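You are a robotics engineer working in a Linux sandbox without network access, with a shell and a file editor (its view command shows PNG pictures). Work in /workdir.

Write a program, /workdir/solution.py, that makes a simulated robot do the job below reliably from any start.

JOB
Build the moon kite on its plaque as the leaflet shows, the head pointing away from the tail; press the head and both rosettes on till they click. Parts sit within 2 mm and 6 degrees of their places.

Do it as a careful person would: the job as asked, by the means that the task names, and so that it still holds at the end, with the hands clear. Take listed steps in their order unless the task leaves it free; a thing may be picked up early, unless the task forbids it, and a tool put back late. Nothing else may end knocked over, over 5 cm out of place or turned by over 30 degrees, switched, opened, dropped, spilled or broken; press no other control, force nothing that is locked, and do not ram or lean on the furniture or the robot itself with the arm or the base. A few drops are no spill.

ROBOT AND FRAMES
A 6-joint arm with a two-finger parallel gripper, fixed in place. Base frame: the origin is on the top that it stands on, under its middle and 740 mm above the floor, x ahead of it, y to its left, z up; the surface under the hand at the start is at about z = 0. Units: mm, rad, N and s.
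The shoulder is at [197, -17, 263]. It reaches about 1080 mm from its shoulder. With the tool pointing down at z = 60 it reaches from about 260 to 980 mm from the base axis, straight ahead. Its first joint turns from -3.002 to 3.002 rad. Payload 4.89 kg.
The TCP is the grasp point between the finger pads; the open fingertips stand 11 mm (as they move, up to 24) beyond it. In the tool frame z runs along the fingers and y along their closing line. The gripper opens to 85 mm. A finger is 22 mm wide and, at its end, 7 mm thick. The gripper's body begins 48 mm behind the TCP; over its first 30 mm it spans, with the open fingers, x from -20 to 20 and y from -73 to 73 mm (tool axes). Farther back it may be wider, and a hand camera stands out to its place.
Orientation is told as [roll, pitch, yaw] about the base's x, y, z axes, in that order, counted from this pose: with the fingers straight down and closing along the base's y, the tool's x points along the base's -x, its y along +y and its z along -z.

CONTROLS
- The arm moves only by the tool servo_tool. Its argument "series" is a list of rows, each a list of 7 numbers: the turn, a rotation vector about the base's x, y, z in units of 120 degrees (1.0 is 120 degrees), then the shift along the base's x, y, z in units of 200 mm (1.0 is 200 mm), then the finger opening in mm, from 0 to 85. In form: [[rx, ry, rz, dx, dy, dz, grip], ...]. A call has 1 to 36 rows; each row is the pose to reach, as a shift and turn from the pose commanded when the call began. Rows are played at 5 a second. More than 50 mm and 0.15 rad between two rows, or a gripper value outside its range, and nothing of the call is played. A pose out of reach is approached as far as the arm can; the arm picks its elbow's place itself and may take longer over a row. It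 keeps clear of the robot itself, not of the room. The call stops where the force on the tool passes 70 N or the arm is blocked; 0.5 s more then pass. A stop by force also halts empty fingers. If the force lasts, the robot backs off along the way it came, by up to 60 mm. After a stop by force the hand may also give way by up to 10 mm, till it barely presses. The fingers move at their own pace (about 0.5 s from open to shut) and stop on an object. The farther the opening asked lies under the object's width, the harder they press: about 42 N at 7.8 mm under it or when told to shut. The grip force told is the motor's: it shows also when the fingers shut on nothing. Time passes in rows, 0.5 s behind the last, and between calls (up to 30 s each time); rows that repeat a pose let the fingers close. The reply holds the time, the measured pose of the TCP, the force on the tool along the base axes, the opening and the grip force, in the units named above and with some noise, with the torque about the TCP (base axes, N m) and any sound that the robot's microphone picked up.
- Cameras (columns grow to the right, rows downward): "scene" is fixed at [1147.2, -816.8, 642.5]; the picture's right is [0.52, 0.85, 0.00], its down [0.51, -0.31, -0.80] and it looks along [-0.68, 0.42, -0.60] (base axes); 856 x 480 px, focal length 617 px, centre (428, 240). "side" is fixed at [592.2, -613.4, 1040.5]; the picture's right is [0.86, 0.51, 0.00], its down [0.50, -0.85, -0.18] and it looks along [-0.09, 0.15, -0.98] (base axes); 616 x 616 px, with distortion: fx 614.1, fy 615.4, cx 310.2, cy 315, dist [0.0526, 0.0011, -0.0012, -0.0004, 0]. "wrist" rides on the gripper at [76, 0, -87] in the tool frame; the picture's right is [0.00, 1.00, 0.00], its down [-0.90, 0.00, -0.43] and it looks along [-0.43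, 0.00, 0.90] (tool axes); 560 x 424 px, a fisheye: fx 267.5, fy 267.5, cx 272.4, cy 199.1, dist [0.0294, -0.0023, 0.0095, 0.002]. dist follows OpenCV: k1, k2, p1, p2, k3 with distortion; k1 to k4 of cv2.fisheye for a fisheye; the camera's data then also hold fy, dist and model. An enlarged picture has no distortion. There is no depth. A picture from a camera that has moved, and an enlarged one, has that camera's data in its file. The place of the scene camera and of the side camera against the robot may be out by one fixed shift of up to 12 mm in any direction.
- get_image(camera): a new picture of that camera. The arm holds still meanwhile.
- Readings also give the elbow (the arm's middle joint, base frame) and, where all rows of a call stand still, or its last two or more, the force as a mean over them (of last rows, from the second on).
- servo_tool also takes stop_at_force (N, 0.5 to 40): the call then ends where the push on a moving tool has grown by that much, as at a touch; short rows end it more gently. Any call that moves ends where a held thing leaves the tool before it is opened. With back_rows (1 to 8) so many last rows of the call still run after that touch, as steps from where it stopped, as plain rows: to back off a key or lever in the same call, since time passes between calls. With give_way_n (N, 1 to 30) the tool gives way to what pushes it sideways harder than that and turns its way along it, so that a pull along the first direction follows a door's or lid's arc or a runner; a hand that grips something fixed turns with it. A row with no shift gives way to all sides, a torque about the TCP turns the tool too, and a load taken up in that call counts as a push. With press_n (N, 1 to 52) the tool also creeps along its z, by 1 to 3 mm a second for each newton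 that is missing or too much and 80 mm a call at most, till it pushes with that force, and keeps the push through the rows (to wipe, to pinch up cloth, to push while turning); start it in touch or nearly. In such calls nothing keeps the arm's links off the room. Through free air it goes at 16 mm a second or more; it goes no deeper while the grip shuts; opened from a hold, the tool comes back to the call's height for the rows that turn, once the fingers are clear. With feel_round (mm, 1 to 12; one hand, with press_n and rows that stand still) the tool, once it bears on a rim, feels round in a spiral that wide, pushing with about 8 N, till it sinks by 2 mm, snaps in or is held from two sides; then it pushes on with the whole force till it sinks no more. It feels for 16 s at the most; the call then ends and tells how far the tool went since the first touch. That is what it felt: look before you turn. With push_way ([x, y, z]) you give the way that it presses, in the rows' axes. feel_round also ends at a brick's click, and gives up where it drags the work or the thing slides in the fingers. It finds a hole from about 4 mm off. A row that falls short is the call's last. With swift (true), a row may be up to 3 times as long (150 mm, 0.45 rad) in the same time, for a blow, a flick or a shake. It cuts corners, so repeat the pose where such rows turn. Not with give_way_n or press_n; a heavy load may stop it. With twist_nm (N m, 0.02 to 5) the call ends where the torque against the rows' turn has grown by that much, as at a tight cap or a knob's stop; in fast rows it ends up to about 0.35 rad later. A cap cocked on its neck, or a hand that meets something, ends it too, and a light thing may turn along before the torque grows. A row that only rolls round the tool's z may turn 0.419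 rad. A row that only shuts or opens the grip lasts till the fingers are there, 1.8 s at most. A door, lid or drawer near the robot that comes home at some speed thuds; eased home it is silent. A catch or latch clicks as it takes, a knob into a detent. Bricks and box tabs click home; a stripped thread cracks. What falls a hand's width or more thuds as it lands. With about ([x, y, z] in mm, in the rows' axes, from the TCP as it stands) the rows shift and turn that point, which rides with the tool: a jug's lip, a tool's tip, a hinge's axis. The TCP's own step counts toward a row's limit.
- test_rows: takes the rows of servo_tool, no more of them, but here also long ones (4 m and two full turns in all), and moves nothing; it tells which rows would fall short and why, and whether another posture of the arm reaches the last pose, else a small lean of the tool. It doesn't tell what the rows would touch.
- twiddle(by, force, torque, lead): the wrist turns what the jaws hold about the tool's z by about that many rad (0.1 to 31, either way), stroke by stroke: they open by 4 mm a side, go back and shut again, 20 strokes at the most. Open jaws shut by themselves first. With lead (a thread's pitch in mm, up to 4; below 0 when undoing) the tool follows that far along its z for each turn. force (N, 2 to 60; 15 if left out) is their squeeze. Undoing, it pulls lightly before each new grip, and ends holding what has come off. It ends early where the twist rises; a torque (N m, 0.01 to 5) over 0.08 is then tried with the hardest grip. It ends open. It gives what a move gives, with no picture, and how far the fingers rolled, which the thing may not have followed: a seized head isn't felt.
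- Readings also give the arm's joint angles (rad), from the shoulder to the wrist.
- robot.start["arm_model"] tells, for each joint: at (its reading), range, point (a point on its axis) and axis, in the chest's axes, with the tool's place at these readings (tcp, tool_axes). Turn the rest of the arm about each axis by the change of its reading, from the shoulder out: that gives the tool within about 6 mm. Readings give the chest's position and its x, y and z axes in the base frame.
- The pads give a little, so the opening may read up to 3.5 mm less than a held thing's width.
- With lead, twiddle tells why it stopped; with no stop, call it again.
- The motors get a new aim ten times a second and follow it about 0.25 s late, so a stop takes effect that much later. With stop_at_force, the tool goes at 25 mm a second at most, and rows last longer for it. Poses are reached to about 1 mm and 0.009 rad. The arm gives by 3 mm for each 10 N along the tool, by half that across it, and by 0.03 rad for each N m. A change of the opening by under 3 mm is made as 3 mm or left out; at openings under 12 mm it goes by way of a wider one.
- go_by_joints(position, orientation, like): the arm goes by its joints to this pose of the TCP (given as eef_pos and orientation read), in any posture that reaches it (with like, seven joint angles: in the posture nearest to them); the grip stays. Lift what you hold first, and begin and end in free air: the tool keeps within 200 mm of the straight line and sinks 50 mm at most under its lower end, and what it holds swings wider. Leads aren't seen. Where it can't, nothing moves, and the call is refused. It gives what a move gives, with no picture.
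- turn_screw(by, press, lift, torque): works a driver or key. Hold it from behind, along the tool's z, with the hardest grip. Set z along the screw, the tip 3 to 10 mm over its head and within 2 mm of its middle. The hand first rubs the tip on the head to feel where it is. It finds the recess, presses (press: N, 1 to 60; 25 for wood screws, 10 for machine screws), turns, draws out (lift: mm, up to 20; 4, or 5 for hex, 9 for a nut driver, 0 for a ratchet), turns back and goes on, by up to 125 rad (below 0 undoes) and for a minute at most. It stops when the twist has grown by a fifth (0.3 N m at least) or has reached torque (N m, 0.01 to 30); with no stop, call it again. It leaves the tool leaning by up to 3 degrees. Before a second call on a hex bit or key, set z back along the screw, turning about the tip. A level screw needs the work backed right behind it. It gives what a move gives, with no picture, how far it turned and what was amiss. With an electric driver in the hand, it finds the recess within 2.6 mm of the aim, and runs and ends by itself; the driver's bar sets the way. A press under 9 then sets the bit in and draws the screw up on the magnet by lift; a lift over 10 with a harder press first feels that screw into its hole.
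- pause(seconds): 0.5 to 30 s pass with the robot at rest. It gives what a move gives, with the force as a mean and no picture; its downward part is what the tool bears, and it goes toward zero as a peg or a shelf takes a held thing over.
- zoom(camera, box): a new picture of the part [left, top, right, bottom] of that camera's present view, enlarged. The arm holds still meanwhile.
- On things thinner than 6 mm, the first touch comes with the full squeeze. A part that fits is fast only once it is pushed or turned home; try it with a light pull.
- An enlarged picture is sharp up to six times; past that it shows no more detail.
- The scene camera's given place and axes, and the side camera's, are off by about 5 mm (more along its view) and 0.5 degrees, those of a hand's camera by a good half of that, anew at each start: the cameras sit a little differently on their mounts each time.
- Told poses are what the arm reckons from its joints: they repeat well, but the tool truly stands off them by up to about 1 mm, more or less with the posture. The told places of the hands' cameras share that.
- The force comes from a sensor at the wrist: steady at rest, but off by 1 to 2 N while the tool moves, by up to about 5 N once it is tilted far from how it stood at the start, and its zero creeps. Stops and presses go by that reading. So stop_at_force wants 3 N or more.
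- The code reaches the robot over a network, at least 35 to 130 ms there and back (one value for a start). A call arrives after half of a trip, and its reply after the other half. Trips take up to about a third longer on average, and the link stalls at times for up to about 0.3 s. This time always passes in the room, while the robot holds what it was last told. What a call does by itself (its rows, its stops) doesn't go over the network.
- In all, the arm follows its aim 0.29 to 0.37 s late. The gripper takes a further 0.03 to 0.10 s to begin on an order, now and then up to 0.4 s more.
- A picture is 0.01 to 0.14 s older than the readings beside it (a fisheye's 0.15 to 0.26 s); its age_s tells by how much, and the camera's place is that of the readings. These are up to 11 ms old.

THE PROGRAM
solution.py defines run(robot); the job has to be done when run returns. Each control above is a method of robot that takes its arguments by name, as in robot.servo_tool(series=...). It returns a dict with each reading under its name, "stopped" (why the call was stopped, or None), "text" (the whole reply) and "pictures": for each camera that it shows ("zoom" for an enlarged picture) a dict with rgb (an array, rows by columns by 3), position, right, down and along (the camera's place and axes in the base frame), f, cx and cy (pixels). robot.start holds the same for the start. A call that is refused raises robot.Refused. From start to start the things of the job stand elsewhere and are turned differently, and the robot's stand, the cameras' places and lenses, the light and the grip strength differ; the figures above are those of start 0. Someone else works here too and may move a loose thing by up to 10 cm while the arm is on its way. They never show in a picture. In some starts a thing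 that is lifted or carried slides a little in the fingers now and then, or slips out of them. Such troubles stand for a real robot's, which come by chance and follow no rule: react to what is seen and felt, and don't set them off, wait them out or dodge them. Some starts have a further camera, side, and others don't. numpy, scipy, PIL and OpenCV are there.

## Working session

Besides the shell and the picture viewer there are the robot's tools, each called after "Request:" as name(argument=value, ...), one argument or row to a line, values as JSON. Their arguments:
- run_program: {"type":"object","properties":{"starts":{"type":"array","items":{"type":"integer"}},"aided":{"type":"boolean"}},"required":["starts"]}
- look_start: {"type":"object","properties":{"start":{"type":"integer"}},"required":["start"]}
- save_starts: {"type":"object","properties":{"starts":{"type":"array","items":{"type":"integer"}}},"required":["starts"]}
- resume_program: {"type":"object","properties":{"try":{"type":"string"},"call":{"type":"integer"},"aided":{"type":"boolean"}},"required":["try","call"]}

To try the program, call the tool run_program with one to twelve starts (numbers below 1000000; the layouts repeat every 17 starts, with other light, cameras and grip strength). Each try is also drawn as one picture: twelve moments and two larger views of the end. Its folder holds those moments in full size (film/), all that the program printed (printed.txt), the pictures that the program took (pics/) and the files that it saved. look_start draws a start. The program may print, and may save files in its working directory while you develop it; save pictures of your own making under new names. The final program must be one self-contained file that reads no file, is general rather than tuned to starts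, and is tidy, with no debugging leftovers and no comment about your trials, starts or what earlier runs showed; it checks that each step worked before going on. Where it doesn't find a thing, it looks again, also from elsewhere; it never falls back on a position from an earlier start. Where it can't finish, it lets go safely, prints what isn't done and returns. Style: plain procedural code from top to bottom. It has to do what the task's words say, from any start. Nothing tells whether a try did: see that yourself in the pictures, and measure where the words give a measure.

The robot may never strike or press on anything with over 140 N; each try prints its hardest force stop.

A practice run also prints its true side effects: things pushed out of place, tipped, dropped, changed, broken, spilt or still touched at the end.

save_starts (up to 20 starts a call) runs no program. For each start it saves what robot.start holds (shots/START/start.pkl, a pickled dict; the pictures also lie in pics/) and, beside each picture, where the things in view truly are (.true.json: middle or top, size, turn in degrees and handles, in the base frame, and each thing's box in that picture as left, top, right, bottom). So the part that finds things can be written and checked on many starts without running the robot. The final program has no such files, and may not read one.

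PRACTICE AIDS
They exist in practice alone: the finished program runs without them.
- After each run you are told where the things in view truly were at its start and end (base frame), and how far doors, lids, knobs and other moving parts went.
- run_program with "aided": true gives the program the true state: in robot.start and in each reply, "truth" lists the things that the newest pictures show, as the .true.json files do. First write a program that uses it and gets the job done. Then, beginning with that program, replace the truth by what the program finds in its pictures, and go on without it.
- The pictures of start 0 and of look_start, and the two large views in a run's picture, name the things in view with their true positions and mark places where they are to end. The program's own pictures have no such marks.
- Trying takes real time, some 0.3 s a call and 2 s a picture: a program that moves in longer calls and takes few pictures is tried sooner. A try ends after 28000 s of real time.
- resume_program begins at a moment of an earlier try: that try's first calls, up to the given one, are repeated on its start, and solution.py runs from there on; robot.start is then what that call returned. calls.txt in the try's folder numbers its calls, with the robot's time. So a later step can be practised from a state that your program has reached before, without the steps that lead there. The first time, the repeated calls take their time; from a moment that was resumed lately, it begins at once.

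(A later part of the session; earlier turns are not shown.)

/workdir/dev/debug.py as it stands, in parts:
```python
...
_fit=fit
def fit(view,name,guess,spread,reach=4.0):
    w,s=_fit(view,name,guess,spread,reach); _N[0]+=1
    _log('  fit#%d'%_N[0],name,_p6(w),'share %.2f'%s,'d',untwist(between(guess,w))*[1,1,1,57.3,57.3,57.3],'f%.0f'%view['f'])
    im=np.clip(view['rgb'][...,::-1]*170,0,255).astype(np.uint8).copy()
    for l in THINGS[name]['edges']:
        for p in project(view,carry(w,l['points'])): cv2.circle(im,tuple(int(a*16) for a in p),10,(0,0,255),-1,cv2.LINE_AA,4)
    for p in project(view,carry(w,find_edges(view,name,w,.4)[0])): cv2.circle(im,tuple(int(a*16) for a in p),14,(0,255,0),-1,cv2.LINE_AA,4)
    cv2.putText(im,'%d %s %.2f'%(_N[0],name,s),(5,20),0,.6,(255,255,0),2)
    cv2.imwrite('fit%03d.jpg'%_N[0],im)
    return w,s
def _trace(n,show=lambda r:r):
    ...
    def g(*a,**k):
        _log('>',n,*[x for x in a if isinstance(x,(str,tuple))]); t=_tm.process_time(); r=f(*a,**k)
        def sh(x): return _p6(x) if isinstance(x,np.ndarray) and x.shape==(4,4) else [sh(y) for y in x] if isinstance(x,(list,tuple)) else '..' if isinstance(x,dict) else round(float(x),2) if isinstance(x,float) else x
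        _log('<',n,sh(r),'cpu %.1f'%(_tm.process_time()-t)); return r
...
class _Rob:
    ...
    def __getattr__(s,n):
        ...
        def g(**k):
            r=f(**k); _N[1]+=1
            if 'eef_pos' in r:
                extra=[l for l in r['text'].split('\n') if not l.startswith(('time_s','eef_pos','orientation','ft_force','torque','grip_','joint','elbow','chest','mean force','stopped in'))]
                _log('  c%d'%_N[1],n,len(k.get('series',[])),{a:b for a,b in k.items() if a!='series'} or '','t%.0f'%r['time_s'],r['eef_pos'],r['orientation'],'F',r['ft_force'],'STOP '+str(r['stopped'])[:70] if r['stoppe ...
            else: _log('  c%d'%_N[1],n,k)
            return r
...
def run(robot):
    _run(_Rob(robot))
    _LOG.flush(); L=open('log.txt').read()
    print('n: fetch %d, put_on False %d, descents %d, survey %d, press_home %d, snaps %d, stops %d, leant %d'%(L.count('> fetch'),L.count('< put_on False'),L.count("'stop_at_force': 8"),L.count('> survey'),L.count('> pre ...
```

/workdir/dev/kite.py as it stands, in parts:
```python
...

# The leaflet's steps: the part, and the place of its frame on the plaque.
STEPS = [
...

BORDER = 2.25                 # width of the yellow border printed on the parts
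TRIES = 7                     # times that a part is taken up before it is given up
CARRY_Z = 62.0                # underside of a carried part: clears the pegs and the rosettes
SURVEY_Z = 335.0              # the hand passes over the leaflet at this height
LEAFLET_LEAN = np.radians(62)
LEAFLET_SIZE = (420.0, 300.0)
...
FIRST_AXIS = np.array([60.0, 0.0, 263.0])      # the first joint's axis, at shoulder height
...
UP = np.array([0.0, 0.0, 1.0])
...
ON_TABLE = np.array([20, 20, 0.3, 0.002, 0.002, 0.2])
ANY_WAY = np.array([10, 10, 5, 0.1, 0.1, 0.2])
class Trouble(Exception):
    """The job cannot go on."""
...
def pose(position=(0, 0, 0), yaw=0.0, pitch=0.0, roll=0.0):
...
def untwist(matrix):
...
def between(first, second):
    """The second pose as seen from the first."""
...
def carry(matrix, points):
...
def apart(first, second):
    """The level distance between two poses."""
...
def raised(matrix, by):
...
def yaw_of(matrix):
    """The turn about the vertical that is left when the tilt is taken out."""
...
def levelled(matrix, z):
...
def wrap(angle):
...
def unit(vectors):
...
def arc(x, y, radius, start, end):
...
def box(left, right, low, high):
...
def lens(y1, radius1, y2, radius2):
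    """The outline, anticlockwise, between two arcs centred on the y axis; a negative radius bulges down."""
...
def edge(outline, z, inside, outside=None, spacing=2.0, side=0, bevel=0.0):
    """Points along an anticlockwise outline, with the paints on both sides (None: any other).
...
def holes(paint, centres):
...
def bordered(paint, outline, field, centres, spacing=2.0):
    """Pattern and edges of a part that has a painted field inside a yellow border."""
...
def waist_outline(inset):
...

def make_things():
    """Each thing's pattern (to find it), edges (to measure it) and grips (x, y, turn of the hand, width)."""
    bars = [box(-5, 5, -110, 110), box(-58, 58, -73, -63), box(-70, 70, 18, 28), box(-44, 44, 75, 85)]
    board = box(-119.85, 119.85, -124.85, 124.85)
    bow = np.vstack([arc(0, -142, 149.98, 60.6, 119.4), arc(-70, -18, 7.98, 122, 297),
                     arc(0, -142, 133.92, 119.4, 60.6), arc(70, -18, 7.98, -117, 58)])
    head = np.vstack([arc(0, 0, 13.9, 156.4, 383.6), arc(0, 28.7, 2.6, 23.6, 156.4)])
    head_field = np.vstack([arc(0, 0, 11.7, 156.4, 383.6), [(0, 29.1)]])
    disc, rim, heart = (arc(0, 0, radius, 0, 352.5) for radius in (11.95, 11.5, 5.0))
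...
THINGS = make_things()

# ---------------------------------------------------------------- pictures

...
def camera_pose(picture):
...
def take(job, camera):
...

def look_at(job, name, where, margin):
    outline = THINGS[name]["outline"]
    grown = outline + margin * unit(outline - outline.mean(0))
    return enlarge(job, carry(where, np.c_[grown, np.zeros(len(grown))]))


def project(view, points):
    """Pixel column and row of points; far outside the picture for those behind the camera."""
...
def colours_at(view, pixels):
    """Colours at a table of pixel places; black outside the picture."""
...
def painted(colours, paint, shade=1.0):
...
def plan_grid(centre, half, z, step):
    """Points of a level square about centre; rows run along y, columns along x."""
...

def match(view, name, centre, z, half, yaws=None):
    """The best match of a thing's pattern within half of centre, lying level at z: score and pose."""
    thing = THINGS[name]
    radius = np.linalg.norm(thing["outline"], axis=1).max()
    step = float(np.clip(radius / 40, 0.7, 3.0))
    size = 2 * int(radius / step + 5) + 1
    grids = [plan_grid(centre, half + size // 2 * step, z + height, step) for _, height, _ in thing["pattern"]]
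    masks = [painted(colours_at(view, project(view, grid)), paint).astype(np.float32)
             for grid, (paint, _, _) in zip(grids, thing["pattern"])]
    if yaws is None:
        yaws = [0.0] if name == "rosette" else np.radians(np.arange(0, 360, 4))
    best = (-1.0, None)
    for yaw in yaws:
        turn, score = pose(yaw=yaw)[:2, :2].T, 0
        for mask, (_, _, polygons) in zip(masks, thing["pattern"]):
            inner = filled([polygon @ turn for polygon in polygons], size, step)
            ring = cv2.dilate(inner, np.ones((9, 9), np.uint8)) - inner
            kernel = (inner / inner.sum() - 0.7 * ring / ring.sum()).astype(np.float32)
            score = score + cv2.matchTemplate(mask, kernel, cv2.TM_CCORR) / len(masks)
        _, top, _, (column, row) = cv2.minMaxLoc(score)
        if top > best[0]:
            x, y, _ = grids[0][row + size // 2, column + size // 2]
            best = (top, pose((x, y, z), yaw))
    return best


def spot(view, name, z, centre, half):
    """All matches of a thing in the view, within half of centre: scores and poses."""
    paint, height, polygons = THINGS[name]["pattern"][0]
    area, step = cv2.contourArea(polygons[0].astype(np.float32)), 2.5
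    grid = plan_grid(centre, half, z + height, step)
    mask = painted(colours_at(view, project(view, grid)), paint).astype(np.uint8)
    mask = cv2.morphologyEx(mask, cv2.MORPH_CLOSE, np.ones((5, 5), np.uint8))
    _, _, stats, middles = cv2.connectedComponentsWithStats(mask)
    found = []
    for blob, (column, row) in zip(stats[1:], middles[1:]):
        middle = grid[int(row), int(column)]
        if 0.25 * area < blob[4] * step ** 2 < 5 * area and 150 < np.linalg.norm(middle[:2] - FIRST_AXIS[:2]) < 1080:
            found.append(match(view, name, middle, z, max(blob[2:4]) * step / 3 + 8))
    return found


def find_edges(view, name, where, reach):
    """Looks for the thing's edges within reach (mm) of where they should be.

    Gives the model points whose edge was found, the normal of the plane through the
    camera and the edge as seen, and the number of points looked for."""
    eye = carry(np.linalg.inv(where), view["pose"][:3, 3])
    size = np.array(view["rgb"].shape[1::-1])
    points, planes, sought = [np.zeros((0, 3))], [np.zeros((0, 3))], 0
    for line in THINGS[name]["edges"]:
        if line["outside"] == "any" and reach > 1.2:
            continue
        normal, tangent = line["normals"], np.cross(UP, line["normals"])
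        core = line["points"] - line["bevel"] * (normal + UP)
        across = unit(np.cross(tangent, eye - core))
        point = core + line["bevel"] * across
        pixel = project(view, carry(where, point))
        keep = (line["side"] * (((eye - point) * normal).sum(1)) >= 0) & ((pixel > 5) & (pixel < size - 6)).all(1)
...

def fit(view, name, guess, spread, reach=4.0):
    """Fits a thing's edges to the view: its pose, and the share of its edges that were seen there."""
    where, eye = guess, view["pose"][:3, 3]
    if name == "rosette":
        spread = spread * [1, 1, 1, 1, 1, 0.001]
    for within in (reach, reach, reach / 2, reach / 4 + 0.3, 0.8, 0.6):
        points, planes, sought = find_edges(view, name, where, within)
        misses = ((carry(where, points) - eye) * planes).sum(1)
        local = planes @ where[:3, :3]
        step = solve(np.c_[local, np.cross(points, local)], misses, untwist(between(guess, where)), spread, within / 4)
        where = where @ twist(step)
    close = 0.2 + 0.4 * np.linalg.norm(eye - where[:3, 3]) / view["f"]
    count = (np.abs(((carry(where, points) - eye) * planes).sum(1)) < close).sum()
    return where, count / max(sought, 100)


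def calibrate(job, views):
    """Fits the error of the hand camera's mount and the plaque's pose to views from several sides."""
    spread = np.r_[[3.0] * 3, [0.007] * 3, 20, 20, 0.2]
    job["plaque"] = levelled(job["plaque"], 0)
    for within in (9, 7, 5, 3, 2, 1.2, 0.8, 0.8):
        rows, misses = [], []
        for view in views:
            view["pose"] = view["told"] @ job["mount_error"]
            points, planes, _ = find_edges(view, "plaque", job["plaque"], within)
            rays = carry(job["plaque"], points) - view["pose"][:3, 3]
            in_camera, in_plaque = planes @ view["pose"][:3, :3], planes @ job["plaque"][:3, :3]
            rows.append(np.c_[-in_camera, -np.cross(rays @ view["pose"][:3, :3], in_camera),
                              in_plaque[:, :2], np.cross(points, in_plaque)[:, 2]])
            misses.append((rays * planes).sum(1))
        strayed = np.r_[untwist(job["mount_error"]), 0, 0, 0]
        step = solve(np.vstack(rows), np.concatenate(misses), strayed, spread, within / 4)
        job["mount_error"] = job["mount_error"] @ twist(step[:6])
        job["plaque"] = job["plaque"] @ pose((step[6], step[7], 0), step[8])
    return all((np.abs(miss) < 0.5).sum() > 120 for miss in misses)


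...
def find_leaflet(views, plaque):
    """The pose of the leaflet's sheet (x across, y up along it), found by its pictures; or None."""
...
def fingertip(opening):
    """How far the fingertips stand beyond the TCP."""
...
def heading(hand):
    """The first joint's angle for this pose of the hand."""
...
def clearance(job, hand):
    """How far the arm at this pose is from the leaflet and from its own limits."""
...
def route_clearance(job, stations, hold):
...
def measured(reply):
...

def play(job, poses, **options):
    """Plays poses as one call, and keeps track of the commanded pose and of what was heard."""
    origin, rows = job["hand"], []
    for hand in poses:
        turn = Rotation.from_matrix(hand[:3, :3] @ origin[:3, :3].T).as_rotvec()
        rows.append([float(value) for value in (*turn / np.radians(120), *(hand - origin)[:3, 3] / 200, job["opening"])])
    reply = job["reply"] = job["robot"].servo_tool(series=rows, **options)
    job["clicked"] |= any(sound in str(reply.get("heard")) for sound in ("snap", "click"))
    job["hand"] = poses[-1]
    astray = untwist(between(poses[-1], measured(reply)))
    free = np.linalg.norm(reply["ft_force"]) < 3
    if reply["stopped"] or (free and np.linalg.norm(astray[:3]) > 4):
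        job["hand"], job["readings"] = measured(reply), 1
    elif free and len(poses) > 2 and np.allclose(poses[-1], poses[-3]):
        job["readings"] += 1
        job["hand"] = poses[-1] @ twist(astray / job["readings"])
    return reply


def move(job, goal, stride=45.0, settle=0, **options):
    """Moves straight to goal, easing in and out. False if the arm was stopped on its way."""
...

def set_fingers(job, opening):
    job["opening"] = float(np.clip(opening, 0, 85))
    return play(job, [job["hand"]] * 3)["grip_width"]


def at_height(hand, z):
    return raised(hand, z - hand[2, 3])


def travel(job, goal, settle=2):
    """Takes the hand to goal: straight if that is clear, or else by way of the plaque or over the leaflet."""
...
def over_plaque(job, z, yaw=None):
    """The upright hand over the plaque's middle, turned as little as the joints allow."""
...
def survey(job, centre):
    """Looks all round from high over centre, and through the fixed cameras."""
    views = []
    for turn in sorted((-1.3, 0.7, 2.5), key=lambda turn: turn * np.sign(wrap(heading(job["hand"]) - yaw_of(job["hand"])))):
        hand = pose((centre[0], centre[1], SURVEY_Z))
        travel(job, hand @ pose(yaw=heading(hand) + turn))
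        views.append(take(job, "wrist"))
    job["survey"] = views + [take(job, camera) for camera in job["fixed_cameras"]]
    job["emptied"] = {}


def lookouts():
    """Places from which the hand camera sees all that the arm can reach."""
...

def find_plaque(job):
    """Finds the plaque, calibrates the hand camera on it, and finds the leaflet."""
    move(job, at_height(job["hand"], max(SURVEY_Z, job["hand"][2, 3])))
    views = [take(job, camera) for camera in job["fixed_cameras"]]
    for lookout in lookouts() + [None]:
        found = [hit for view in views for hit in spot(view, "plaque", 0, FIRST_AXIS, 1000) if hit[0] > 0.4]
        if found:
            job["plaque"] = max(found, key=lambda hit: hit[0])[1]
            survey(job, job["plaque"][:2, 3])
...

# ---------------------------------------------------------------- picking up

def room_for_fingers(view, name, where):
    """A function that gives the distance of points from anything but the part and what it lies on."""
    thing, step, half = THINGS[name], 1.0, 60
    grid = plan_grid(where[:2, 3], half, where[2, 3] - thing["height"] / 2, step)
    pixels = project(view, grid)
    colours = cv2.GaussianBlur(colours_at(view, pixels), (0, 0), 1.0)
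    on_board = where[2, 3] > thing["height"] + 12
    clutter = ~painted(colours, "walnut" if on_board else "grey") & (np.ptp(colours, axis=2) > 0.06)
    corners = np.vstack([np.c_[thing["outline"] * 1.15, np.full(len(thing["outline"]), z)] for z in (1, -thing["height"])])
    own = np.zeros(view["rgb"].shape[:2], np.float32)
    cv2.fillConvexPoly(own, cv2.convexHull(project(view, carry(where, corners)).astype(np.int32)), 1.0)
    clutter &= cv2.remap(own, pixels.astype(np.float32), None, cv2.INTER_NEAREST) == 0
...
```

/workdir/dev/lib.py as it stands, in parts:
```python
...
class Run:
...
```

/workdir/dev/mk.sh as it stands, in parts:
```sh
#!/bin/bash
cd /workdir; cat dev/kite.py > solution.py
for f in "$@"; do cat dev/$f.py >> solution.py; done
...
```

View /workdir/v/sheet.png

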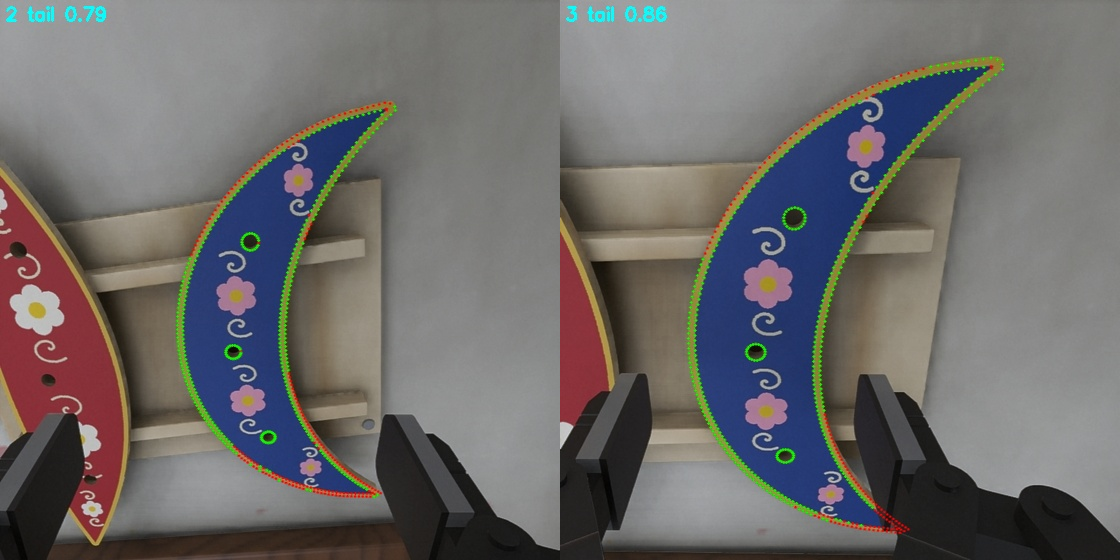

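```bash
cd /workdir && cp dev/kite.py dev/kite_v3.py && python3 - <<'EOF'
s=open('dev/kite.py').read()
def rep(a,b,n=1):
    global s
    assert s.count(a)==n,(a,s.count(a))
    s=s.replace(a,b)
def section(start,end,new):
    global s
    i=s.index(start); j=s.index(end,i) if end else len(s)
    s=s[:i]+new+s[j:]

section('''# The leaflet's steps''','BORDER =','''# The leaflet's steps: the part, and the place and turn of its frame on the plaque.
STEPS = [
    ("tail", (0, -80, 36), 0.0),
    ("wing", (0, 18, 36), 0.0),
    ("waist piece", (0, -31, 42), np.pi / 2),
    ("rosette", (0, -80, 56), 0.0),
    ("rosette", (0, 18, 56), 0.0),
    ("bow", (0, 84, 36), 0.0),
    ("head", (0, 84, 50), 0.0),
]

''')

section('def make_things():','# ---------------------------------------------------------------- pictures','''def make_plaque():
    """The plaque's outline, its pattern (to find it) and its edges (to measure it)."""
    board = box(-119.85, 119.85, -124.85, 124.85)
    bars = [box(-5, 5, -110, 110), box(-58, 58, -73, -63), box(-70, 70, 18, 28), box(-44, 44, 75, 85)]
    edges = [edge(board, 20, "walnut", "grey", 4.0, side=-1, bevel=2.9),
             edge(board, 5.8, "walnut", "grey", 4.0, side=1, bevel=2.9)]
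    edges += [edge(bar - 0.08 * np.sign(bar - bar.mean(0)), 30, "cane", "walnut", side=-1, bevel=1.0) for bar in bars]
    return {"outline": board, "pattern": [("walnut", 20, [board]), ("cane", 30, bars)], "edges": edges,
            "symmetry": 2 * np.pi}


def make_parts():
    """The parts in the leaflet's order, each with its looks, its seat and its grips (x, y, turn, width)."""
    bow = np.vstack([arc(0, -142, 149.98, 60.6, 119.4), arc(-70, -18, 7.98, 122, 297),
                     arc(0, -142, 133.92, 119.4, 60.6), arc(70, -18, 7.98, -117, 58)])
    head = np.vstack([arc(0, 0, 13.9, 156.4, 383.6), arc(0, 28.7, 2.6, 23.6, 156.4)])
    head_field = np.vstack([arc(0, 0, 11.7, 156.4, 383.6), [(0, 29.1)]])
    disc, rim, heart = (arc(0, 0, radius, 0, 352.5) for radius in (11.95, 11.5, 5.0))
    looks = {
        "tail": bordered("blue", lens(67.7, -91.75, 135, -111.8), lens(68.1, -89.85, 134.6, -113.7),
                         [(0, 0), (-48, 12), (48, 12)]),
        "wing": bordered("red", lens(313.7, -335.8, -134, 167.95), lens(319.7, -339.4, -134.8, 166.4),
                         [(0, 0), (-60, 5), (60, 5)]),
        "waist piece": bordered("green", waist_outline(0), waist_outline(BORDER), [(-49, 0), (49, 0)], 1.5),
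        "rosette": {"outline": disc, "pattern": [("pink", 0, [disc]), ("yellow", 0, [heart])],
                    "edges": [edge(heart, 0, "yellow", "pink", 0.6), edge(rim, -0.6, "pink", None, 0.8, side=-1),
                              edge(rim, -0.6, "pink", "any", 0.8, side=1),
                              edge(disc, -13.7, "any", "any", 0.8, side=1)]},
        "bow": {"outline": bow, "pattern": [("yellow", 0, [bow])],
                "edges": [edge(bow, 0, "yellow", spacing=1.5)] + holes("yellow", [(0, 0), (-34, -4.2), (34, -4.2)])},
        "head": bordered("orange", head, head_field, [], 0.8),
    }
    grips = {
        "tail": [(0, -0.4, 0, 47.6)],
        "wing": [(0, 6, 0, 56)],
        "waist piece": [(0, 0, 10.3, 39.4), (0, 0, -10.3, 39.4)],
        "rosette": [(0, 0, turn, 24) for turn in range(0, 180, 15)],
        "bow": [(0, -0.2, 0, 16.3)],
        "head": [(0, 0, 90 + turn, 28) for turn in (0, 11.8, -11.8, 23.6, -23.6)] + [(0, 8.7, 0, 45.2)],
    }
    parts = []
    for name, place, turn in STEPS:
        clicks = name in ("rosette", "head")
        parts.append(dict(
            looks[name], name=name, seat=pose(place, turn), clicks=clicks, height=14.0 if clicks else 6.0,
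            symmetry={"rosette": 0.001, "waist piece": np.pi}.get(name, 2 * np.pi),
            grips=[(x, y, np.radians(angle + half), width) for x, y, angle, width in grips[name] for half in (0, 180)]))
    return parts


def with_part(kite, part):
    """The looks of the plaque once this part is on it."""
    seat = part["seat"]
    pattern = [(paint, seat[2, 3], [polygon @ seat[:2, :2].T + seat[:2, 3] for polygon in polygons])
               for paint, _, polygons in part["pattern"]]
    edges = [dict(line, points=carry(seat, line["points"]), normals=line["normals"] @ seat[:3, :3].T)
             for line in part["edges"]]
    return kite if part["clicks"] else dict(kite, pattern=kite["pattern"] + pattern, edges=kite["edges"] + edges)


def turned_like(thing, where, other):
    """The same pose of a symmetric thing, with its frame turned as near as may be to the other pose's."""
    turn = wrap(yaw_of(other) - yaw_of(where))
    return where @ pose(yaw=round(turn / thing["symmetry"]) * thing["symmetry"])


''')
rep('''def look_at(job, name, where, margin):
    outline = THINGS[name]["outline"]''','''def look_at(job, thing, where, margin):
    outline = thing["outline"]''')
rep('''def match(view, name, centre''','''def match(view, thing, centre''')
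rep('''    thing = THINGS[name]
    radius''','''    radius''')
rep('''        yaws = [0.0] if name == "rosette" else np.radians(np.arange(0, 360, 4))''','''        yaws = np.arange(0, thing["symmetry"], np.radians(4))''')
rep('def spot(view, name,','def spot(view, thing,')
rep('THINGS[name]["pattern"][0]','thing["pattern"][0]')
rep('found.append(match(view, name,','found.append(match(view, thing,')
rep('def find_edges(view, name,','def find_edges(view, thing,')
rep('for line in THINGS[name]["edges"]:','for line in thing["edges"]:')
rep('def fit(view, name,','def fit(view, thing,')
rep('''    if name == "rosette":
        spread = spread * [1, 1, 1, 1, 1, 0.001]
''','')
rep('find_edges(view, name, where, within)','find_edges(view, thing, where, within)')
rep('find_edges(view, "plaque", job["plaque"], within)','find_edges(view, job["kite"], job["plaque"], within)')

rep('''def play(job, poses, **options):''','''def play(job, poses, openings=None, **options):''')
rep('''    for hand in poses:
        turn = Rotation.from_matrix(hand[:3, :3] @ origin[:3, :3].T).as_rotvec()
        rows.append([float(value) for value in (*turn / np.radians(120), *(hand - origin)[:3, 3] / 200, job["opening"])])
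''','''    for hand, opening in zip(poses, openings or [job["opening"]] * len(poses)):
        turn = Rotation.from_matrix(hand[:3, :3] @ origin[:3, :3].T).as_rotvec()
        rows.append([float(value) for value in (*turn / np.radians(120), *(hand - origin)[:3, 3] / 200, opening)])
''')
section('def set_fingers(','def at_height','''def set_fingers(job, opening):
    """Opens the fingers, or shuts them gently step by step. Gives their width."""
    opening = float(np.clip(opening, 0, 85))
    openings = list(np.arange(job["opening"] - 4, max(opening + 6, 12), -4)) + [opening] * 3
    job["opening"] = opening
    return play(job, [job["hand"]] * len(openings), openings)["grip_width"]


''')
section('def find_plaque(job):','# ---------------------------------------------------------------- picking up','''def measure_plaque(job):
    """Measures the plaque from three sides, calibrating the hand camera on it. False if it is not there."""
    high = look_at(job, job["kite"], job["plaque"], 80)
    score, guess = match(high, job["kite"], job["plaque"][:2, 3], 0, 130)
    if score < 0.45:
        return False
    job["plaque"] = fit(high, job["kite"], guess, ON_TABLE, 6)[0]
    job["leaflet"] = find_leaflet(job["survey"][:3], job["plaque"])
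    views = [high]
    for side in (1.0, -1.0):
        yaw = heading(job["hand"]) + side * np.sign(wrap(yaw_of(high["hand"]) - heading(job["hand"])))
        travel(job, over_plaque(job, 150, yaw) @ pose((0, 45 * side, 0)))
        views.append(look_at(job, job["kite"], job["plaque"], 10))
    if not calibrate(job, views):
        job["mount_error"] = np.eye(4)
        return False
    for view in job["survey"][:3]:
        view["pose"] = view["told"] @ job["mount_error"]
    job["leaflet"] = find_leaflet(job["survey"][:3], job["plaque"])
    return True


def find_plaque(job):
    """Looks for the plaque through the fixed cameras, then from the lookouts, and measures it."""
    move(job, at_height(job["hand"], max(SURVEY_Z, job["hand"][2, 3])))
    job["survey"] = [take(job, camera) for camera in job["fixed_cameras"]]
    for lookout in [None] + lookouts():
        if lookout is not None:
            survey(job, lookout)
        found = [hit for view in job["survey"] for hit in spot(view, job["kite"], 0, FIRST_AXIS, 1000) if hit[0] > 0.4]
        if found:
            job["plaque"] = max(found, key=lambda hit: hit[0])[1]
            survey(job, job["plaque"][:2, 3])
            if measure_plaque(job):
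                return
    raise Trouble("the plaque was not found")


def track_plaque(job, search=False):
    """Measures the plaque from where the hand is; with search, also if it has been moved. False if it is not seen."""
    view, guess = take(job, "wrist"), levelled(job["plaque"], 0)
    fits = [fit(view, job["kite"], guess, ON_TABLE, 3)]
    if search:
        guess = match(view, job["kite"], guess[:2, 3], 0, 130, yaw_of(guess) + np.radians(np.arange(-46, 47, 2)))[1]
        fits.append(fit(view, job["kite"], guess, ON_TABLE, 7))
    where, share = max(fits, key=lambda item: item[1])
    facing = np.abs(find_edges(view, job["kite"], where, 0.6)[1] @ where[:3, :3])
    lengthways = facing[:, 0] > facing[:, 1]
    if share < 0.2 or min(lengthways.sum(), (~lengthways).sum()) < 25:
        return False
    job["plaque"] = where
    return True


def locate_plaque(job):
    """Measures the plaque from well above it."""
    for z in (150, 210, 270, SURVEY_Z):
        travel(job, over_plaque(job, z), settle=3)
        if track_plaque(job, search=True):
            return
    raise Trouble("the plaque was lost from sight")


def is_taken(job, view, part, where):
    """Whether a match shows a picture on the leaflet or a part that is already on the kite."""
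    eye, point = view["pose"][:3, 3], where[:3, 3]
    if job["leaflet"] is not None:
        near, far = carry(np.linalg.inv(job["leaflet"]), [eye, point])
        across, up, _ = near + (far - near) * near[2] / (near[2] - far[2])
        if near[2] * far[2] < 0 and abs(across) < LEAFLET_SIZE[0] / 2 and 0 < up < LEAFLET_SIZE[1]:
            return True
    placed = [(job["plaque"] @ other["seat"])[:3, 3] for other in job["done"] if other["name"] == part["name"]]
    return any(np.linalg.norm(np.cross(place - eye, unit(point - eye))) < 15 for place in placed)


def sightings(job, part):
    """Where two or more views of the last survey show this part, the surest place first."""
    z = part["height"] + (0 if part["clicks"] else RACK_Z)
    found = [(score * (1.0 if "hand" in view else 0.7), where) for view in job["survey"]
             for score, where in spot(view, part, z, job["plaque"][:2, 3], 650)
             if score > 0.22 and not is_taken(job, view, part, where)]
    found.sort(key=lambda hit: -hit[0])
    emptied = [where for name, where in job["emptied"] if name == part["name"]]
    places = []
    while found:
        first = found[0][1]
        scores = [score for score, where in found if apart(where, first) < 25]
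        if len(scores) > 1 and all(apart(first, other) > 20 for other in emptied):
            places.append((sum(scores), first))
        found = [(score, where) for score, where in found if apart(where, first) >= 25]
    return [where for _, where in sorted(places, key=lambda place: -place[0])]


def measure_part(job, view, part, near, half):
    """The pose of a loose part within half of near, in a view from close by; None if it is not there."""
    best = (None, 0.45)
    for z in np.r_[near[2, 3], part["height"] + np.array([0, 18, 30, 42])]:
        for score, guess in spot(view, part, z, near[:2, 3], half + np.abs(part["outline"]).max()):
            if score > 0.3 and not is_taken(job, view, part, guess):
                where, share = fit(view, part, guess, ANY_WAY, 3 if part["clicks"] else 6)
                best = max(best, (where, share - apart(where, near) / 1000), key=lambda item: item[1])
        if best[1] > 0.6:
            break
    return best[0]


''')
rep('job["emptied"] = {}','job["emptied"] = []')
rep('''SURVEY_Z = 335.0 ''','''RACK_Z = 18.0                 # the flat parts lie on racks of this height
SURVEY_Z = 335.0 ''')
section('def room_for_fingers(',None,'''def room_for_fingers(view, part, where):
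    """A function that gives the distance of points from anything but the part and what it lies on."""
    half = 60
    pixels = project(view, plan_grid(where[:2, 3], half, where[2, 3] - part["height"] / 2, 1.0))
    colours = cv2.GaussianBlur(colours_at(view, pixels), (0, 0), 1.0)
    on_board = where[2, 3] > part["height"] + 12
    clutter = ~painted(colours, "walnut" if on_board else "grey") & (np.ptp(colours, axis=2) > 0.06)
    rim = part["outline"] * 1.15
    corners = np.vstack([np.c_[rim, np.full(len(rim), z)] for z in (1, -part["height"])])
    own = np.zeros(view["rgb"].shape[:2], np.float32)
    cv2.fillConvexPoly(own, cv2.convexHull(project(view, carry(where, corners)).astype(np.int32)), 1.0)
    clutter &= cv2.remap(own, pixels.astype(np.float32), None, cv2.INTER_NEAREST) == 0
    clutter = cv2.morphologyEx(clutter.astype(np.uint8), cv2.MORPH_OPEN, np.ones((3, 3), np.uint8))
    distance = cv2.distanceTransform(1 - clutter, cv2.DIST_L2, 5)

    def room(points):
        return map_coordinates(distance, (points[:, :2] - where[:2, 3] + half).T[::-1], order=1, mode="nearest")
    return room


def grip_pose(part, where, grip, lean):
    """The hand's pose for a grip on the part at where, with this lean about the closing line."""
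    x, y, turn, width = grip
    corner = 10 * abs(np.sin(lean))
    depth = min(11.0 if part["clicks"] else 6.5 + corner, where[2, 3] - 0.8)
    return where @ pose((x, y, 0), turn, lean) @ pose((0, 0, fingertip(width) - (depth - corner) / np.cos(lean)))


def seat_pose(job, part, where):
    """Where the part is to end; one that fits several ways round is turned from where as little as may be."""
    return turned_like(part, job["plaque"] @ part["seat"], where)


def carry_route(job, part, where, place):
    """Poses that take a part over a place, high enough to pass the pegs; wide turns are made over the plaque."""
    z = CARRY_Z + part["height"]
    stations = [at_height(where, max(z, where[2, 3])), at_height(place, z)]
    if abs(wrap(yaw_of(place) - yaw_of(where))) > 0.5:
        stations[1:1] = [pose((*job["plaque"][:2, 3], z), yaw_of(each)) for each in (where, place)]
    return stations


def plan_grip(job, part, where, room=None):
    """The grip and lean that keep the arm in reach and clear of things, from here to the kite; or None."""
    plans = []
    for grip in part["grips"]:
        for lean in np.radians([0, -8, 8, -15, 15] + ([-22, 22, -30, 30] if part["clicks"] else [])):
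            hand = grip_pose(part, where, grip, lean)
            cost = 40 * abs(lean) + 2 * abs(wrap(yaw_of(hand) - heading(hand) - 0.3)) + 0.7 * grip[3]
            if room is not None:
                across = grip[3] / 2 + np.array([1, 6, 11, 15])
                x, y = np.meshgrid(np.linspace(-11, 11, 7), np.r_[across, -across])
                gaps = room(carry(hand, np.c_[x.ravel(), y.ravel(), np.full(x.size, -fingertip(grip[3]))]))
                cost += 2 * max(0, 8 - gaps.min()) + 100 * (gaps < 1).mean()
            plans.append((cost, grip, lean, hand))
    place = seat_pose(job, part, where)
    route = carry_route(job, part, where, place) + [place]
    best = (np.inf, None)
    for cost, grip, lean, hand in sorted(plans, key=lambda plan: plan[0]):
        gap = min(clearance(job, hand), clearance(job, raised(hand, 70))) if cost < best[0] else -1
        if gap > 5 and cost + 2 * max(0, 18 - gap) < best[0]:
            hold = between(hand, where)
            gap = min(gap, route_clearance(job, [each @ np.linalg.inv(hold) for each in route], hold))
            if gap > 5:
                best = min(best, (cost + 2 * max(0, 18 - gap), (grip, lean)), key=lambda item: item[0])
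    return best[1]


def examine(job, part, where):
    """Looks for the part near where, from ever closer. Gives its pose and the grip for it, or None."""
    room = None
    for close in (False, True, True, True, True):
        plan = plan_grip(job, part, where, room)
        if plan is None:
            return None
        hand = grip_pose(part, where, *plan)
        job["opening"] = plan[0][3] + (10 if part["clicks"] else 14) if close else 85.0
        if not close or apart(hand, job["hand"]) > 25 or abs(wrap(yaw_of(hand) - yaw_of(job["hand"]))) > 0.3:
            travel(job, raised(hand, max(32 if close else 70, CARRY_Z + 30 - hand[2, 3])))
        if close:
            move(job, raised(hand, 32), settle=3)
        for margin in (12 if close else 45, 110):
            view = look_at(job, part, where, margin)
            seen = measure_part(job, view, part, where, margin + 10)
            if seen is not None:
                break
        else:
            return None
        seen = turned_like(part, levelled(seen, seen[2, 3]) if seen[2, 2] > np.cos(0.04) else seen, where)
        shift, where = untwist(between(where, seen)), seen
        if close and np.linalg.norm(shift[:3]) < 6 and np.linalg.norm(shift[3:]) < 0.15:
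            return where, plan
        if part["clicks"]:
            room = room_for_fingers(view, part, where)
    return None


def grasp(job, part, where, plan):
    """Grips the part and lifts it. False if the fingers missed it."""
    width, hand = plan[0][3], grip_pose(part, where, *plan)
    move(job, hand @ pose((0, 0, 16)))
    if not move(job, hand, stride=4, stop_at_force=5):
        if job["hand"][2, 3] - hand[2, 3] > 3:
            move(job, raised(job["hand"], 50))
            return False
        move(job, raised(job["hand"], fingertip(width) - fingertip(job["opening"]) + 0.5))
    if abs(set_fingers(job, width - 12) - width) > 4:
        set_fingers(job, width + 10)
        move(job, raised(job["hand"], 50))
        return False
    job["hold"] = between(measured(job["reply"]), where)
    move(job, raised(job["hand"], max(CARRY_Z + part["height"] - where[2, 3], 25)), stride=15)
    return True


def fetch(job, part, hints):
    """Finds the part, first at the hinted places, and lifts it. Gives where it lay."""
    for centre in [None, job["plaque"][:2, 3]] + lookouts():
        if centre is not None:
            survey(job, centre)
        for where in hints + sightings(job, part)[:3]:
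            for _ in range(3):
                found = examine(job, part, where)
                if found is None:
                    break
                where, plan = found
                if grasp(job, part, where, plan):
                    job["emptied"].append((part["name"], where))
                    return where
        hints = []
    raise Trouble(f"the {part['name']} was not found, or could not be gripped")


# ---------------------------------------------------------------- putting on

def holding(job):
    return job["reply"]["grip_width"] > job["opening"] + 2.5


def push(job):
    return job["reply"]["ft_force"][2]


def held(job):
    return job["hand"] @ job["hold"]


def hand_for(job, where):
    """The hand's pose that brings the held part to this pose."""
    return where @ np.linalg.inv(job["hold"])


def see_in_hand(job, part):
    """Measures the held part, which may have slid. False if it is not seen."""
    view, hold = look_at(job, part, held(job), 8), job["hold"]
    where, share = fit(view, part, view["hand"] @ hold, ANY_WAY, 3)
    for tilt in (0, 0.15, -0.15, 0.3, -0.3):
        if share > 0.5:
            break
        guess = view["hand"] @ pose(hold[:3, 3], pitch=tilt) @ pose(-hold[:3, 3]) @ hold
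        yaws = yaw_of(guess) + np.radians(np.arange(-30, 31, 2))
        level = turned_like(part, match(view, part, guess[:2, 3], guess[2, 3], 20, yaws)[1], guess)
        guess = level @ between(levelled(guess, guess[2, 3]), guess)
        where, share = max((where, share), fit(view, part, guess, ANY_WAY, 6), key=lambda item: item[1])
    if share > 0.35:
        job["hold"] = between(view["hand"], where)
    return share > 0.35


def off_seat(job, part, where=None):
    """The shift and turn from its place of the part at where, or else in the hand."""
    where = measured(job["reply"]) @ job["hold"] if where is None else where
    return untwist(between(seat_pose(job, part, where), where))


def carry_to(job, part, place):
    """Carries the held part over a place. False if it slipped out."""
    for station in carry_route(job, part, held(job), place):
        if holding(job) and not np.allclose(station, held(job), atol=0.02):
            move(job, hand_for(job, station), stride=25)
    return holding(job)


def line_up(job, part):
    """Brings the held part just over its pegs. False if that failed."""
    seat = part["seat"]
    hover = peg_top(seat) + 4 + part["height"] - seat[2, 3]
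    located = False
    for _ in range(6):
        error = off_seat(job, part)
        if np.linalg.norm(error[:2]) > 8 or abs(error[5]) > 0.1:
            if not carry_to(job, part, seat_pose(job, part, held(job))):
                return False
        move(job, hand_for(job, raised(seat_pose(job, part, held(job)), hover)), stride=10, settle=3)
        if not holding(job):
            return False
        if not track_plaque(job) and not located:
            locate_plaque(job)
            located = True
            continue
        if not see_in_hand(job, part):
            return False
        error = off_seat(job, part)
        if np.linalg.norm(error[:2]) < 2 and np.linalg.norm(error[3:]) < 0.04:
            return True
    return False


def let_go(job):
    job["hold"] = None
    set_fingers(job, job["reply"]["grip_width"] + 12)
    move(job, raised(job["hand"], 30), stride=15)


def set_down(job, part, place):
    """Lays the held part down where it was taken from."""
    if carry_to(job, part, place):
        move(job, hand_for(job, place), stride=5, stop_at_force=4)
    let_go(job)


def press(job, limit, floor):
    """Pushes down ever harder till a click, the force's limit or the hand's lowest height, then eases off.

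    False if nothing bore the push."""
    for _ in range(14):
        if job["clicked"] or push(job) > limit - 2 or job["reply"]["eef_pos"][2] < floor:
            break
        if not move(job, raised(job["hand"], -np.clip(0.3 * (limit - push(job)), 0.8, 2.5)), stride=1.3, settle=2):
            break
    borne = push(job) > 8
    move(job, at_height(job["hand"], job["reply"]["eef_pos"][2]), stride=4, settle=1)
    return borne


def press_held(job, part, error):
    """Presses the held part on its peg. False if it has not gone far enough on to be let go."""
    if abs(error[5]) > 0.02 and not job["clicked"]:
        move(job, hand_for(job, held(job) @ pose(yaw=-error[5])), settle=2)
    borne = press(job, 28, job["reply"]["eef_pos"][2] - error[2] - 1.5)
    return job["clicked"] or (borne and see_in_hand(job, part) and off_seat(job, part)[2] < 7)


def put_on(job, part):
    """Lets the held part down on its pegs and lets go; one that clicks is pressed. False if that failed."""
    for nudge in [(0, 0), (0, 0), (0.8, 0), (-0.8, 0), (0, 0.8), (0, -0.8)]:
        if not line_up(job, part):
            return False
        goal = pose((*nudge, 0)) @ hand_for(job, seat_pose(job, part, held(job)))
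        start = at_height(goal, job["hand"][2, 3])
        move(job, start, settle=1)
        job["clicked"] = False
        move(job, raised(goal, -0.5), stride=2.5, settle=2, stop_at_force=8)
        if not holding(job):
            return False
        on = job["clicked"] and part["clicks"]
        if not on and see_in_hand(job, part):
            error = off_seat(job, part)
            if np.linalg.norm(error[:2]) < 2 and np.linalg.norm(error[3:]) < 0.1:
                on = press_held(job, part, error) if part["clicks"] else error[2] < 4.5
        if on:
            let_go(job)
            return True
        move(job, start, stride=5)
    return False


def inspect(job, part):
    """Looks at the part's place from above. Gives the pose of the part there, or None."""
    job["opening"] = 85.0
    for again in (False, True):
        above = (job["plaque"] @ part["seat"])[:3, 3] + 75 * UP
        travel(job, pose(above, yaw_of(over_plaque(job, 0))), settle=3)
        if track_plaque(job) or again:
            break
        locate_plaque(job)
    place = job["plaque"] @ part["seat"]
    where, share = fit(look_at(job, part, place, 10), part, place, ANY_WAY, 4)
    return where if share > 0.35 else None


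def in_place(job, part, where, high=1.5):
    if where is None:
        return False
    error = off_seat(job, part, where)
    return np.linalg.norm(error[:2]) < 3 and error[2] < high and np.linalg.norm(error[3:]) < 0.09


def press_home(job, part):
    """Presses on the part with the tips of the shut fingers."""
    hand = pose((job["plaque"] @ part["seat"])[:3, 3] + fingertip(0) * UP, yaw_of(job["hand"]))
    job["opening"] = 0.0
    move(job, raised(hand, 16), settle=4)
    move(job, hand, stride=3, stop_at_force=8)
    press(job, 56, hand[2, 3] - 3)
    move(job, raised(job["hand"], 25), stride=15)


def do_step(job, part):
    """Fetches a part and puts it on, anew if it is dropped or does not sit right."""
    hints = []
    for _ in range(TRIES):
        lay = fetch(job, part, hints)
        try:
            on = put_on(job, part)
        except Trouble:
            set_down(job, part, lay)
            raise
        if on:
            where = inspect(job, part)
            if part["clicks"] and not job["clicked"] and in_place(job, part, where, 8):
                press_home(job, part)
                where = inspect(job, part)
            if in_place(job, part, where):
                return
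            hints = [job["plaque"] @ part["seat"] if where is None else where]
        elif holding(job):
            set_down(job, part, lay)
            hints = [lay]
        else:
            hints = [levelled(held(job), min(held(job)[2, 3], 30))]
            job["hold"] = None
    raise Trouble(f"the {part['name']} did not go on")


def run(robot):
    hand, parts = measured(robot.start), make_parts()
    job = {"robot": robot, "reply": robot.start, "hand": hand, "readings": 5, "opening": 85.0, "hold": None,
           "mount": between(hand, camera_pose(robot.start["pictures"]["wrist"])), "mount_error": np.eye(4),
           "fixed_cameras": [camera for camera in robot.start["pictures"] if camera != "wrist"], "white": {},
           "kite": make_plaque(), "plaque": None, "leaflet": None, "survey": [], "done": [], "emptied": [],
           "clicked": False}
    try:
        find_plaque(job)
        for part in parts:
            do_step(job, part)
            job["done"].append(part)
            job["kite"] = with_part(job["kite"], part)
        print("The kite is built.")
    except (Trouble, robot.Refused) as trouble:
        print(f"Stopped: {trouble}. Not on the kite:", ", ".join(part["name"] for part in parts[len(job["done"]):]))
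    if job["plaque"] is not None:
        travel(job, over_plaque(job, 200))
''')
# pegs' tops go into the steps
section('''# The leaflet's steps''','BORDER =','''# The leaflet's steps: the part, the place and turn of its frame on the plaque, and the top of its tallest peg.
STEPS = [
    ("tail", (0, -80, 36), 0.0, 51),
    ("wing", (0, 18, 36), 0.0, 51),
    ("waist piece", (0, -31, 42), np.pi / 2, 51),
    ("rosette", (0, -80, 56), 0.0, 51),
    ("rosette", (0, 18, 56), 0.0, 51),
    ("bow", (0, 84, 36), 0.0, 45),
    ("head", (0, 84, 50), 0.0, 45),
]

''')
rep("for name, place, turn in STEPS:","for name, place, turn, peg in STEPS:")
rep('''seat=pose(place, turn), clicks=clicks,''','''seat=pose(place, turn), peg=peg, clicks=clicks,''')
rep('''    seat = part["seat"]
    hover = peg_top(seat) + 4 + part["height"] - seat[2, 3]
''','''    hover = part["peg"] + 4 + part["height"] - part["seat"][2, 3]
''')
open('dev/kite.py','w').write(s)

d=open('dev/debug.py').read()
d=d.replace("def fit(view,name,guess,spread,reach=4.0):\n    w,s=_fit(view,name,guess,spread,reach);","def fit(view,thing,guess,spread,reach=4.0):\n    name=thing.get('name','plaque').split()[0]; w,s=_fit(view,thing,guess,spread,reach);")
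d=d.replace("THINGS[name]['edges']","thing['edges']").replace("find_edges(view,name,","find_edges(view,thing,")
d=d.replace("*[x for x in a if isinstance(x,(str,tuple))]","*['%s %s'%(x['name'].split()[0],tuple(int(v) for v in x['seat'][:3,3])) for x in a if isinstance(x,dict) and 'seat' in x]")
d=d.replace("str(r['stopped'])[:70]","str(r['stopped'])[:170 if 'limit' in str(r['stopped']) else 60]")
d=d.replace("l.split('heard:')[1] for","l.split('heard:')[1].split('|')[0] for").replace("leant %d'%(","leant %d, lost %d'%(").replace("L.count('leant'))","L.count('leant'),L.count('track_plaque False'))")
open('dev/debug.py','w').write(d)
l=open('dev/lib.py').read()
l+='''
PARTS=make_parts(); THINGS={p['name'].split()[0]:p for p in PARTS}; THINGS['plaque']=make_plaque()
def kite_after(n):
    k=make_plaque()
    for p in PARTS[:n]: k=with_part(k,p)
    return k
'''
open('dev/lib.py','w').write(l)
EOF
grep -n "THINGS\|name ==" dev/kite.py; cat > dev/t16.py <<'EOF'
from lib import *
cases=[]
for d in sorted(glob.glob('runs/01[01]_start*')):
    r=Run(d); n=0; idx={f['n']:f for f in r.fits}; seen=set(); ctx=''
    for l in r.L:
        m=re.match(r'> fetch (\w+) \((.*)\)',l)
        if m: n=[i for i,s in enumerate(STEPS) if s[0].startswith(m[1]) and s[1]==eval(m[2])][0]
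        m=re.match(r'> (line_up|inspect)',l)
        if m: ctx=m[1]
        m=re.match(r'\s+fit#(\d+) plaque',l)
        if m and ctx:
            c=idx[int(m[1])]['call']
            if c not in seen: seen.add(c); cases.append((d,n,ctx,c,r))
print(len(cases))
def stats(v,k,g,reach):
    w,s=fit(v,k,g,ON_TABLE,reach); f=np.abs(find_edges(v,k,w,.6)[1]@w[:3,:3]); a=f[:,0]>f[:,1]
    return w,s,min(a.sum(),(~a).sum())
rng=np.random.default_rng(1); out=[]
for d,n,ctx,c,r in cases:
    v=r.view(c); k=kite_after(n); w,s,m=stats(v,k,r.plaque,3); e=carry(between(r.plaque,w),STEPS[n][1])-STEPS[n][1]
    wrong=[]
    for j in range(3):
        sh=[(0,rng.choice([-1,1])*rng.uniform(5,40),0),(rng.choice([-1,1])*rng.uniform(5,40),0,0),(*rng.normal(size=2)*12,0)][j]
        w2,s2,m2=stats(v,k,r.plaque@pose(sh),3)
        if apart(w2,w)>2: wrong.append((s2,m2))
    out.append((d,n,ctx,c,v['hand'][2,3],s,m,e,wrong))
pickle.dump(out,open('/tmp/t16.pkl','wb'))
for n in range(7):
  for ctx in ('line_up','inspect'):
    o=[x for x in out if x[1]==n and x[2]==ctx]; W=np.array([w for x in o for w in x[8]]); E=np.array([x[7] for x in o])
    print(n,ctx,len(o),'share min %.2f med %.2f'%(min(x[5] for x in o),np.median([x[5] for x in o])),'count min %d med %d'%(min(x[6] for x in o),np.median([x[6] for x in o])),'err mean',E.mean(0),'max %.2f'%np.linalg.norm(E[:,:2],axis=1).max(),'| wrong share max %.2f count max %d'%tuple(W.max(0)),'pass',((W[:,0]>=.2)&(W[:,1]>=25)).sum(),len(W))
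EOF
time python3 dev/t16.py
```

```text
747:    emptied = [where for name, where in job["emptied"] if name == part["name"]]
284
0 line_up 20 share min 0.29 med 0.38 count min 57 med 85 err mean [-0.38 -0.01  0.01] max 1.72 | wrong share max 0.31 count max 9 pass 0 53
0 inspect 18 share min 0.41 med 0.52 count min 108 med 139 err mean [-0.35 -0.07 -0.04] max 1.19 | wrong share max 0.35 count max 9 pass 0 45
1 line_up 21 share min 0.20 med 0.24 count min 103 med 121 err mean [-0.13 -0.08 -0.25] max 1.14 | wrong share max 0.13 count max 25 pass 0 54
1 inspect 18 share min 0.23 med 0.26 count min 115 med 130 err mean [-0.19 -0.02 -0.23] max 1.25 | wrong share max 0.14 count max 12 pass 0 51
2 line_up 18 share min 0.21 med 0.29 count min 124 med 170 err mean [ 0.15  0.01 -0.12] max 1.37 | wrong share max 0.13 count max 18 pass 0 43
2 inspect 18 share min 0.18 med 0.22 count min 138 med 161 err mean [ 0.14  0.03 -0.15] max 1.20 | wrong share max 0.11 count max 16 pass 0 51
3 line_up 19 share min 0.14 med 0.31 count min 99 med 248 err mean [-0.35 -0.15 -0.04] max 1.14 | wrong share max 0.09 count max 28 pass 0 45
3 inspect 18 share min 0.16 med 0.22 count min 129 med 168 err mean [-0.15  0.02 -0.03] max 1.32 | wrong share max 0.09 count max 27 pass 0 37
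4 line_up 18 share min 0.21 med 0.27 count min 110 med 148 err mean [-0.05 -0.19 -0.09] max 1.48 | wrong share max 0.08 count max 26 pass 0 33
4 inspect 18 share min 0.18 med 0.20 count min 145 med 154 err mean [-0.02 -0.16 -0.13] max 1.19 | wrong share max 0.09 count max 24 pass 0 46
5 line_up 22 share min 0.16 med 0.19 count min 86 med 102 err mean [ 0.17 -0.12 -0.02] max 1.88 | wrong share max 0.09 count max 26 pass 0 41
5 inspect 18 share min 0.15 med 0.19 count min 151 med 159 err mean [ 0.03 -0.15 -0.07] max 1.70 | wrong share max 0.08 count max 36 pass 0 48
6 line_up 30 share min 0.08 med 0.15 count min 76 med 117 err mean [ 0.46  0.06 -0.14] max 1.79 | wrong share max 0.10 count max 69 pass 0 72
6 inspect 28 share min 0.12 med 0.18 count min 126 med 148 err mean [ 0.46 -0.03 -0.09] max 1.67 | wrong share max 0.10 count max 65 pass 0 64
real	2m2.722s
user	2m1.414s
sys	0m0.238s
```

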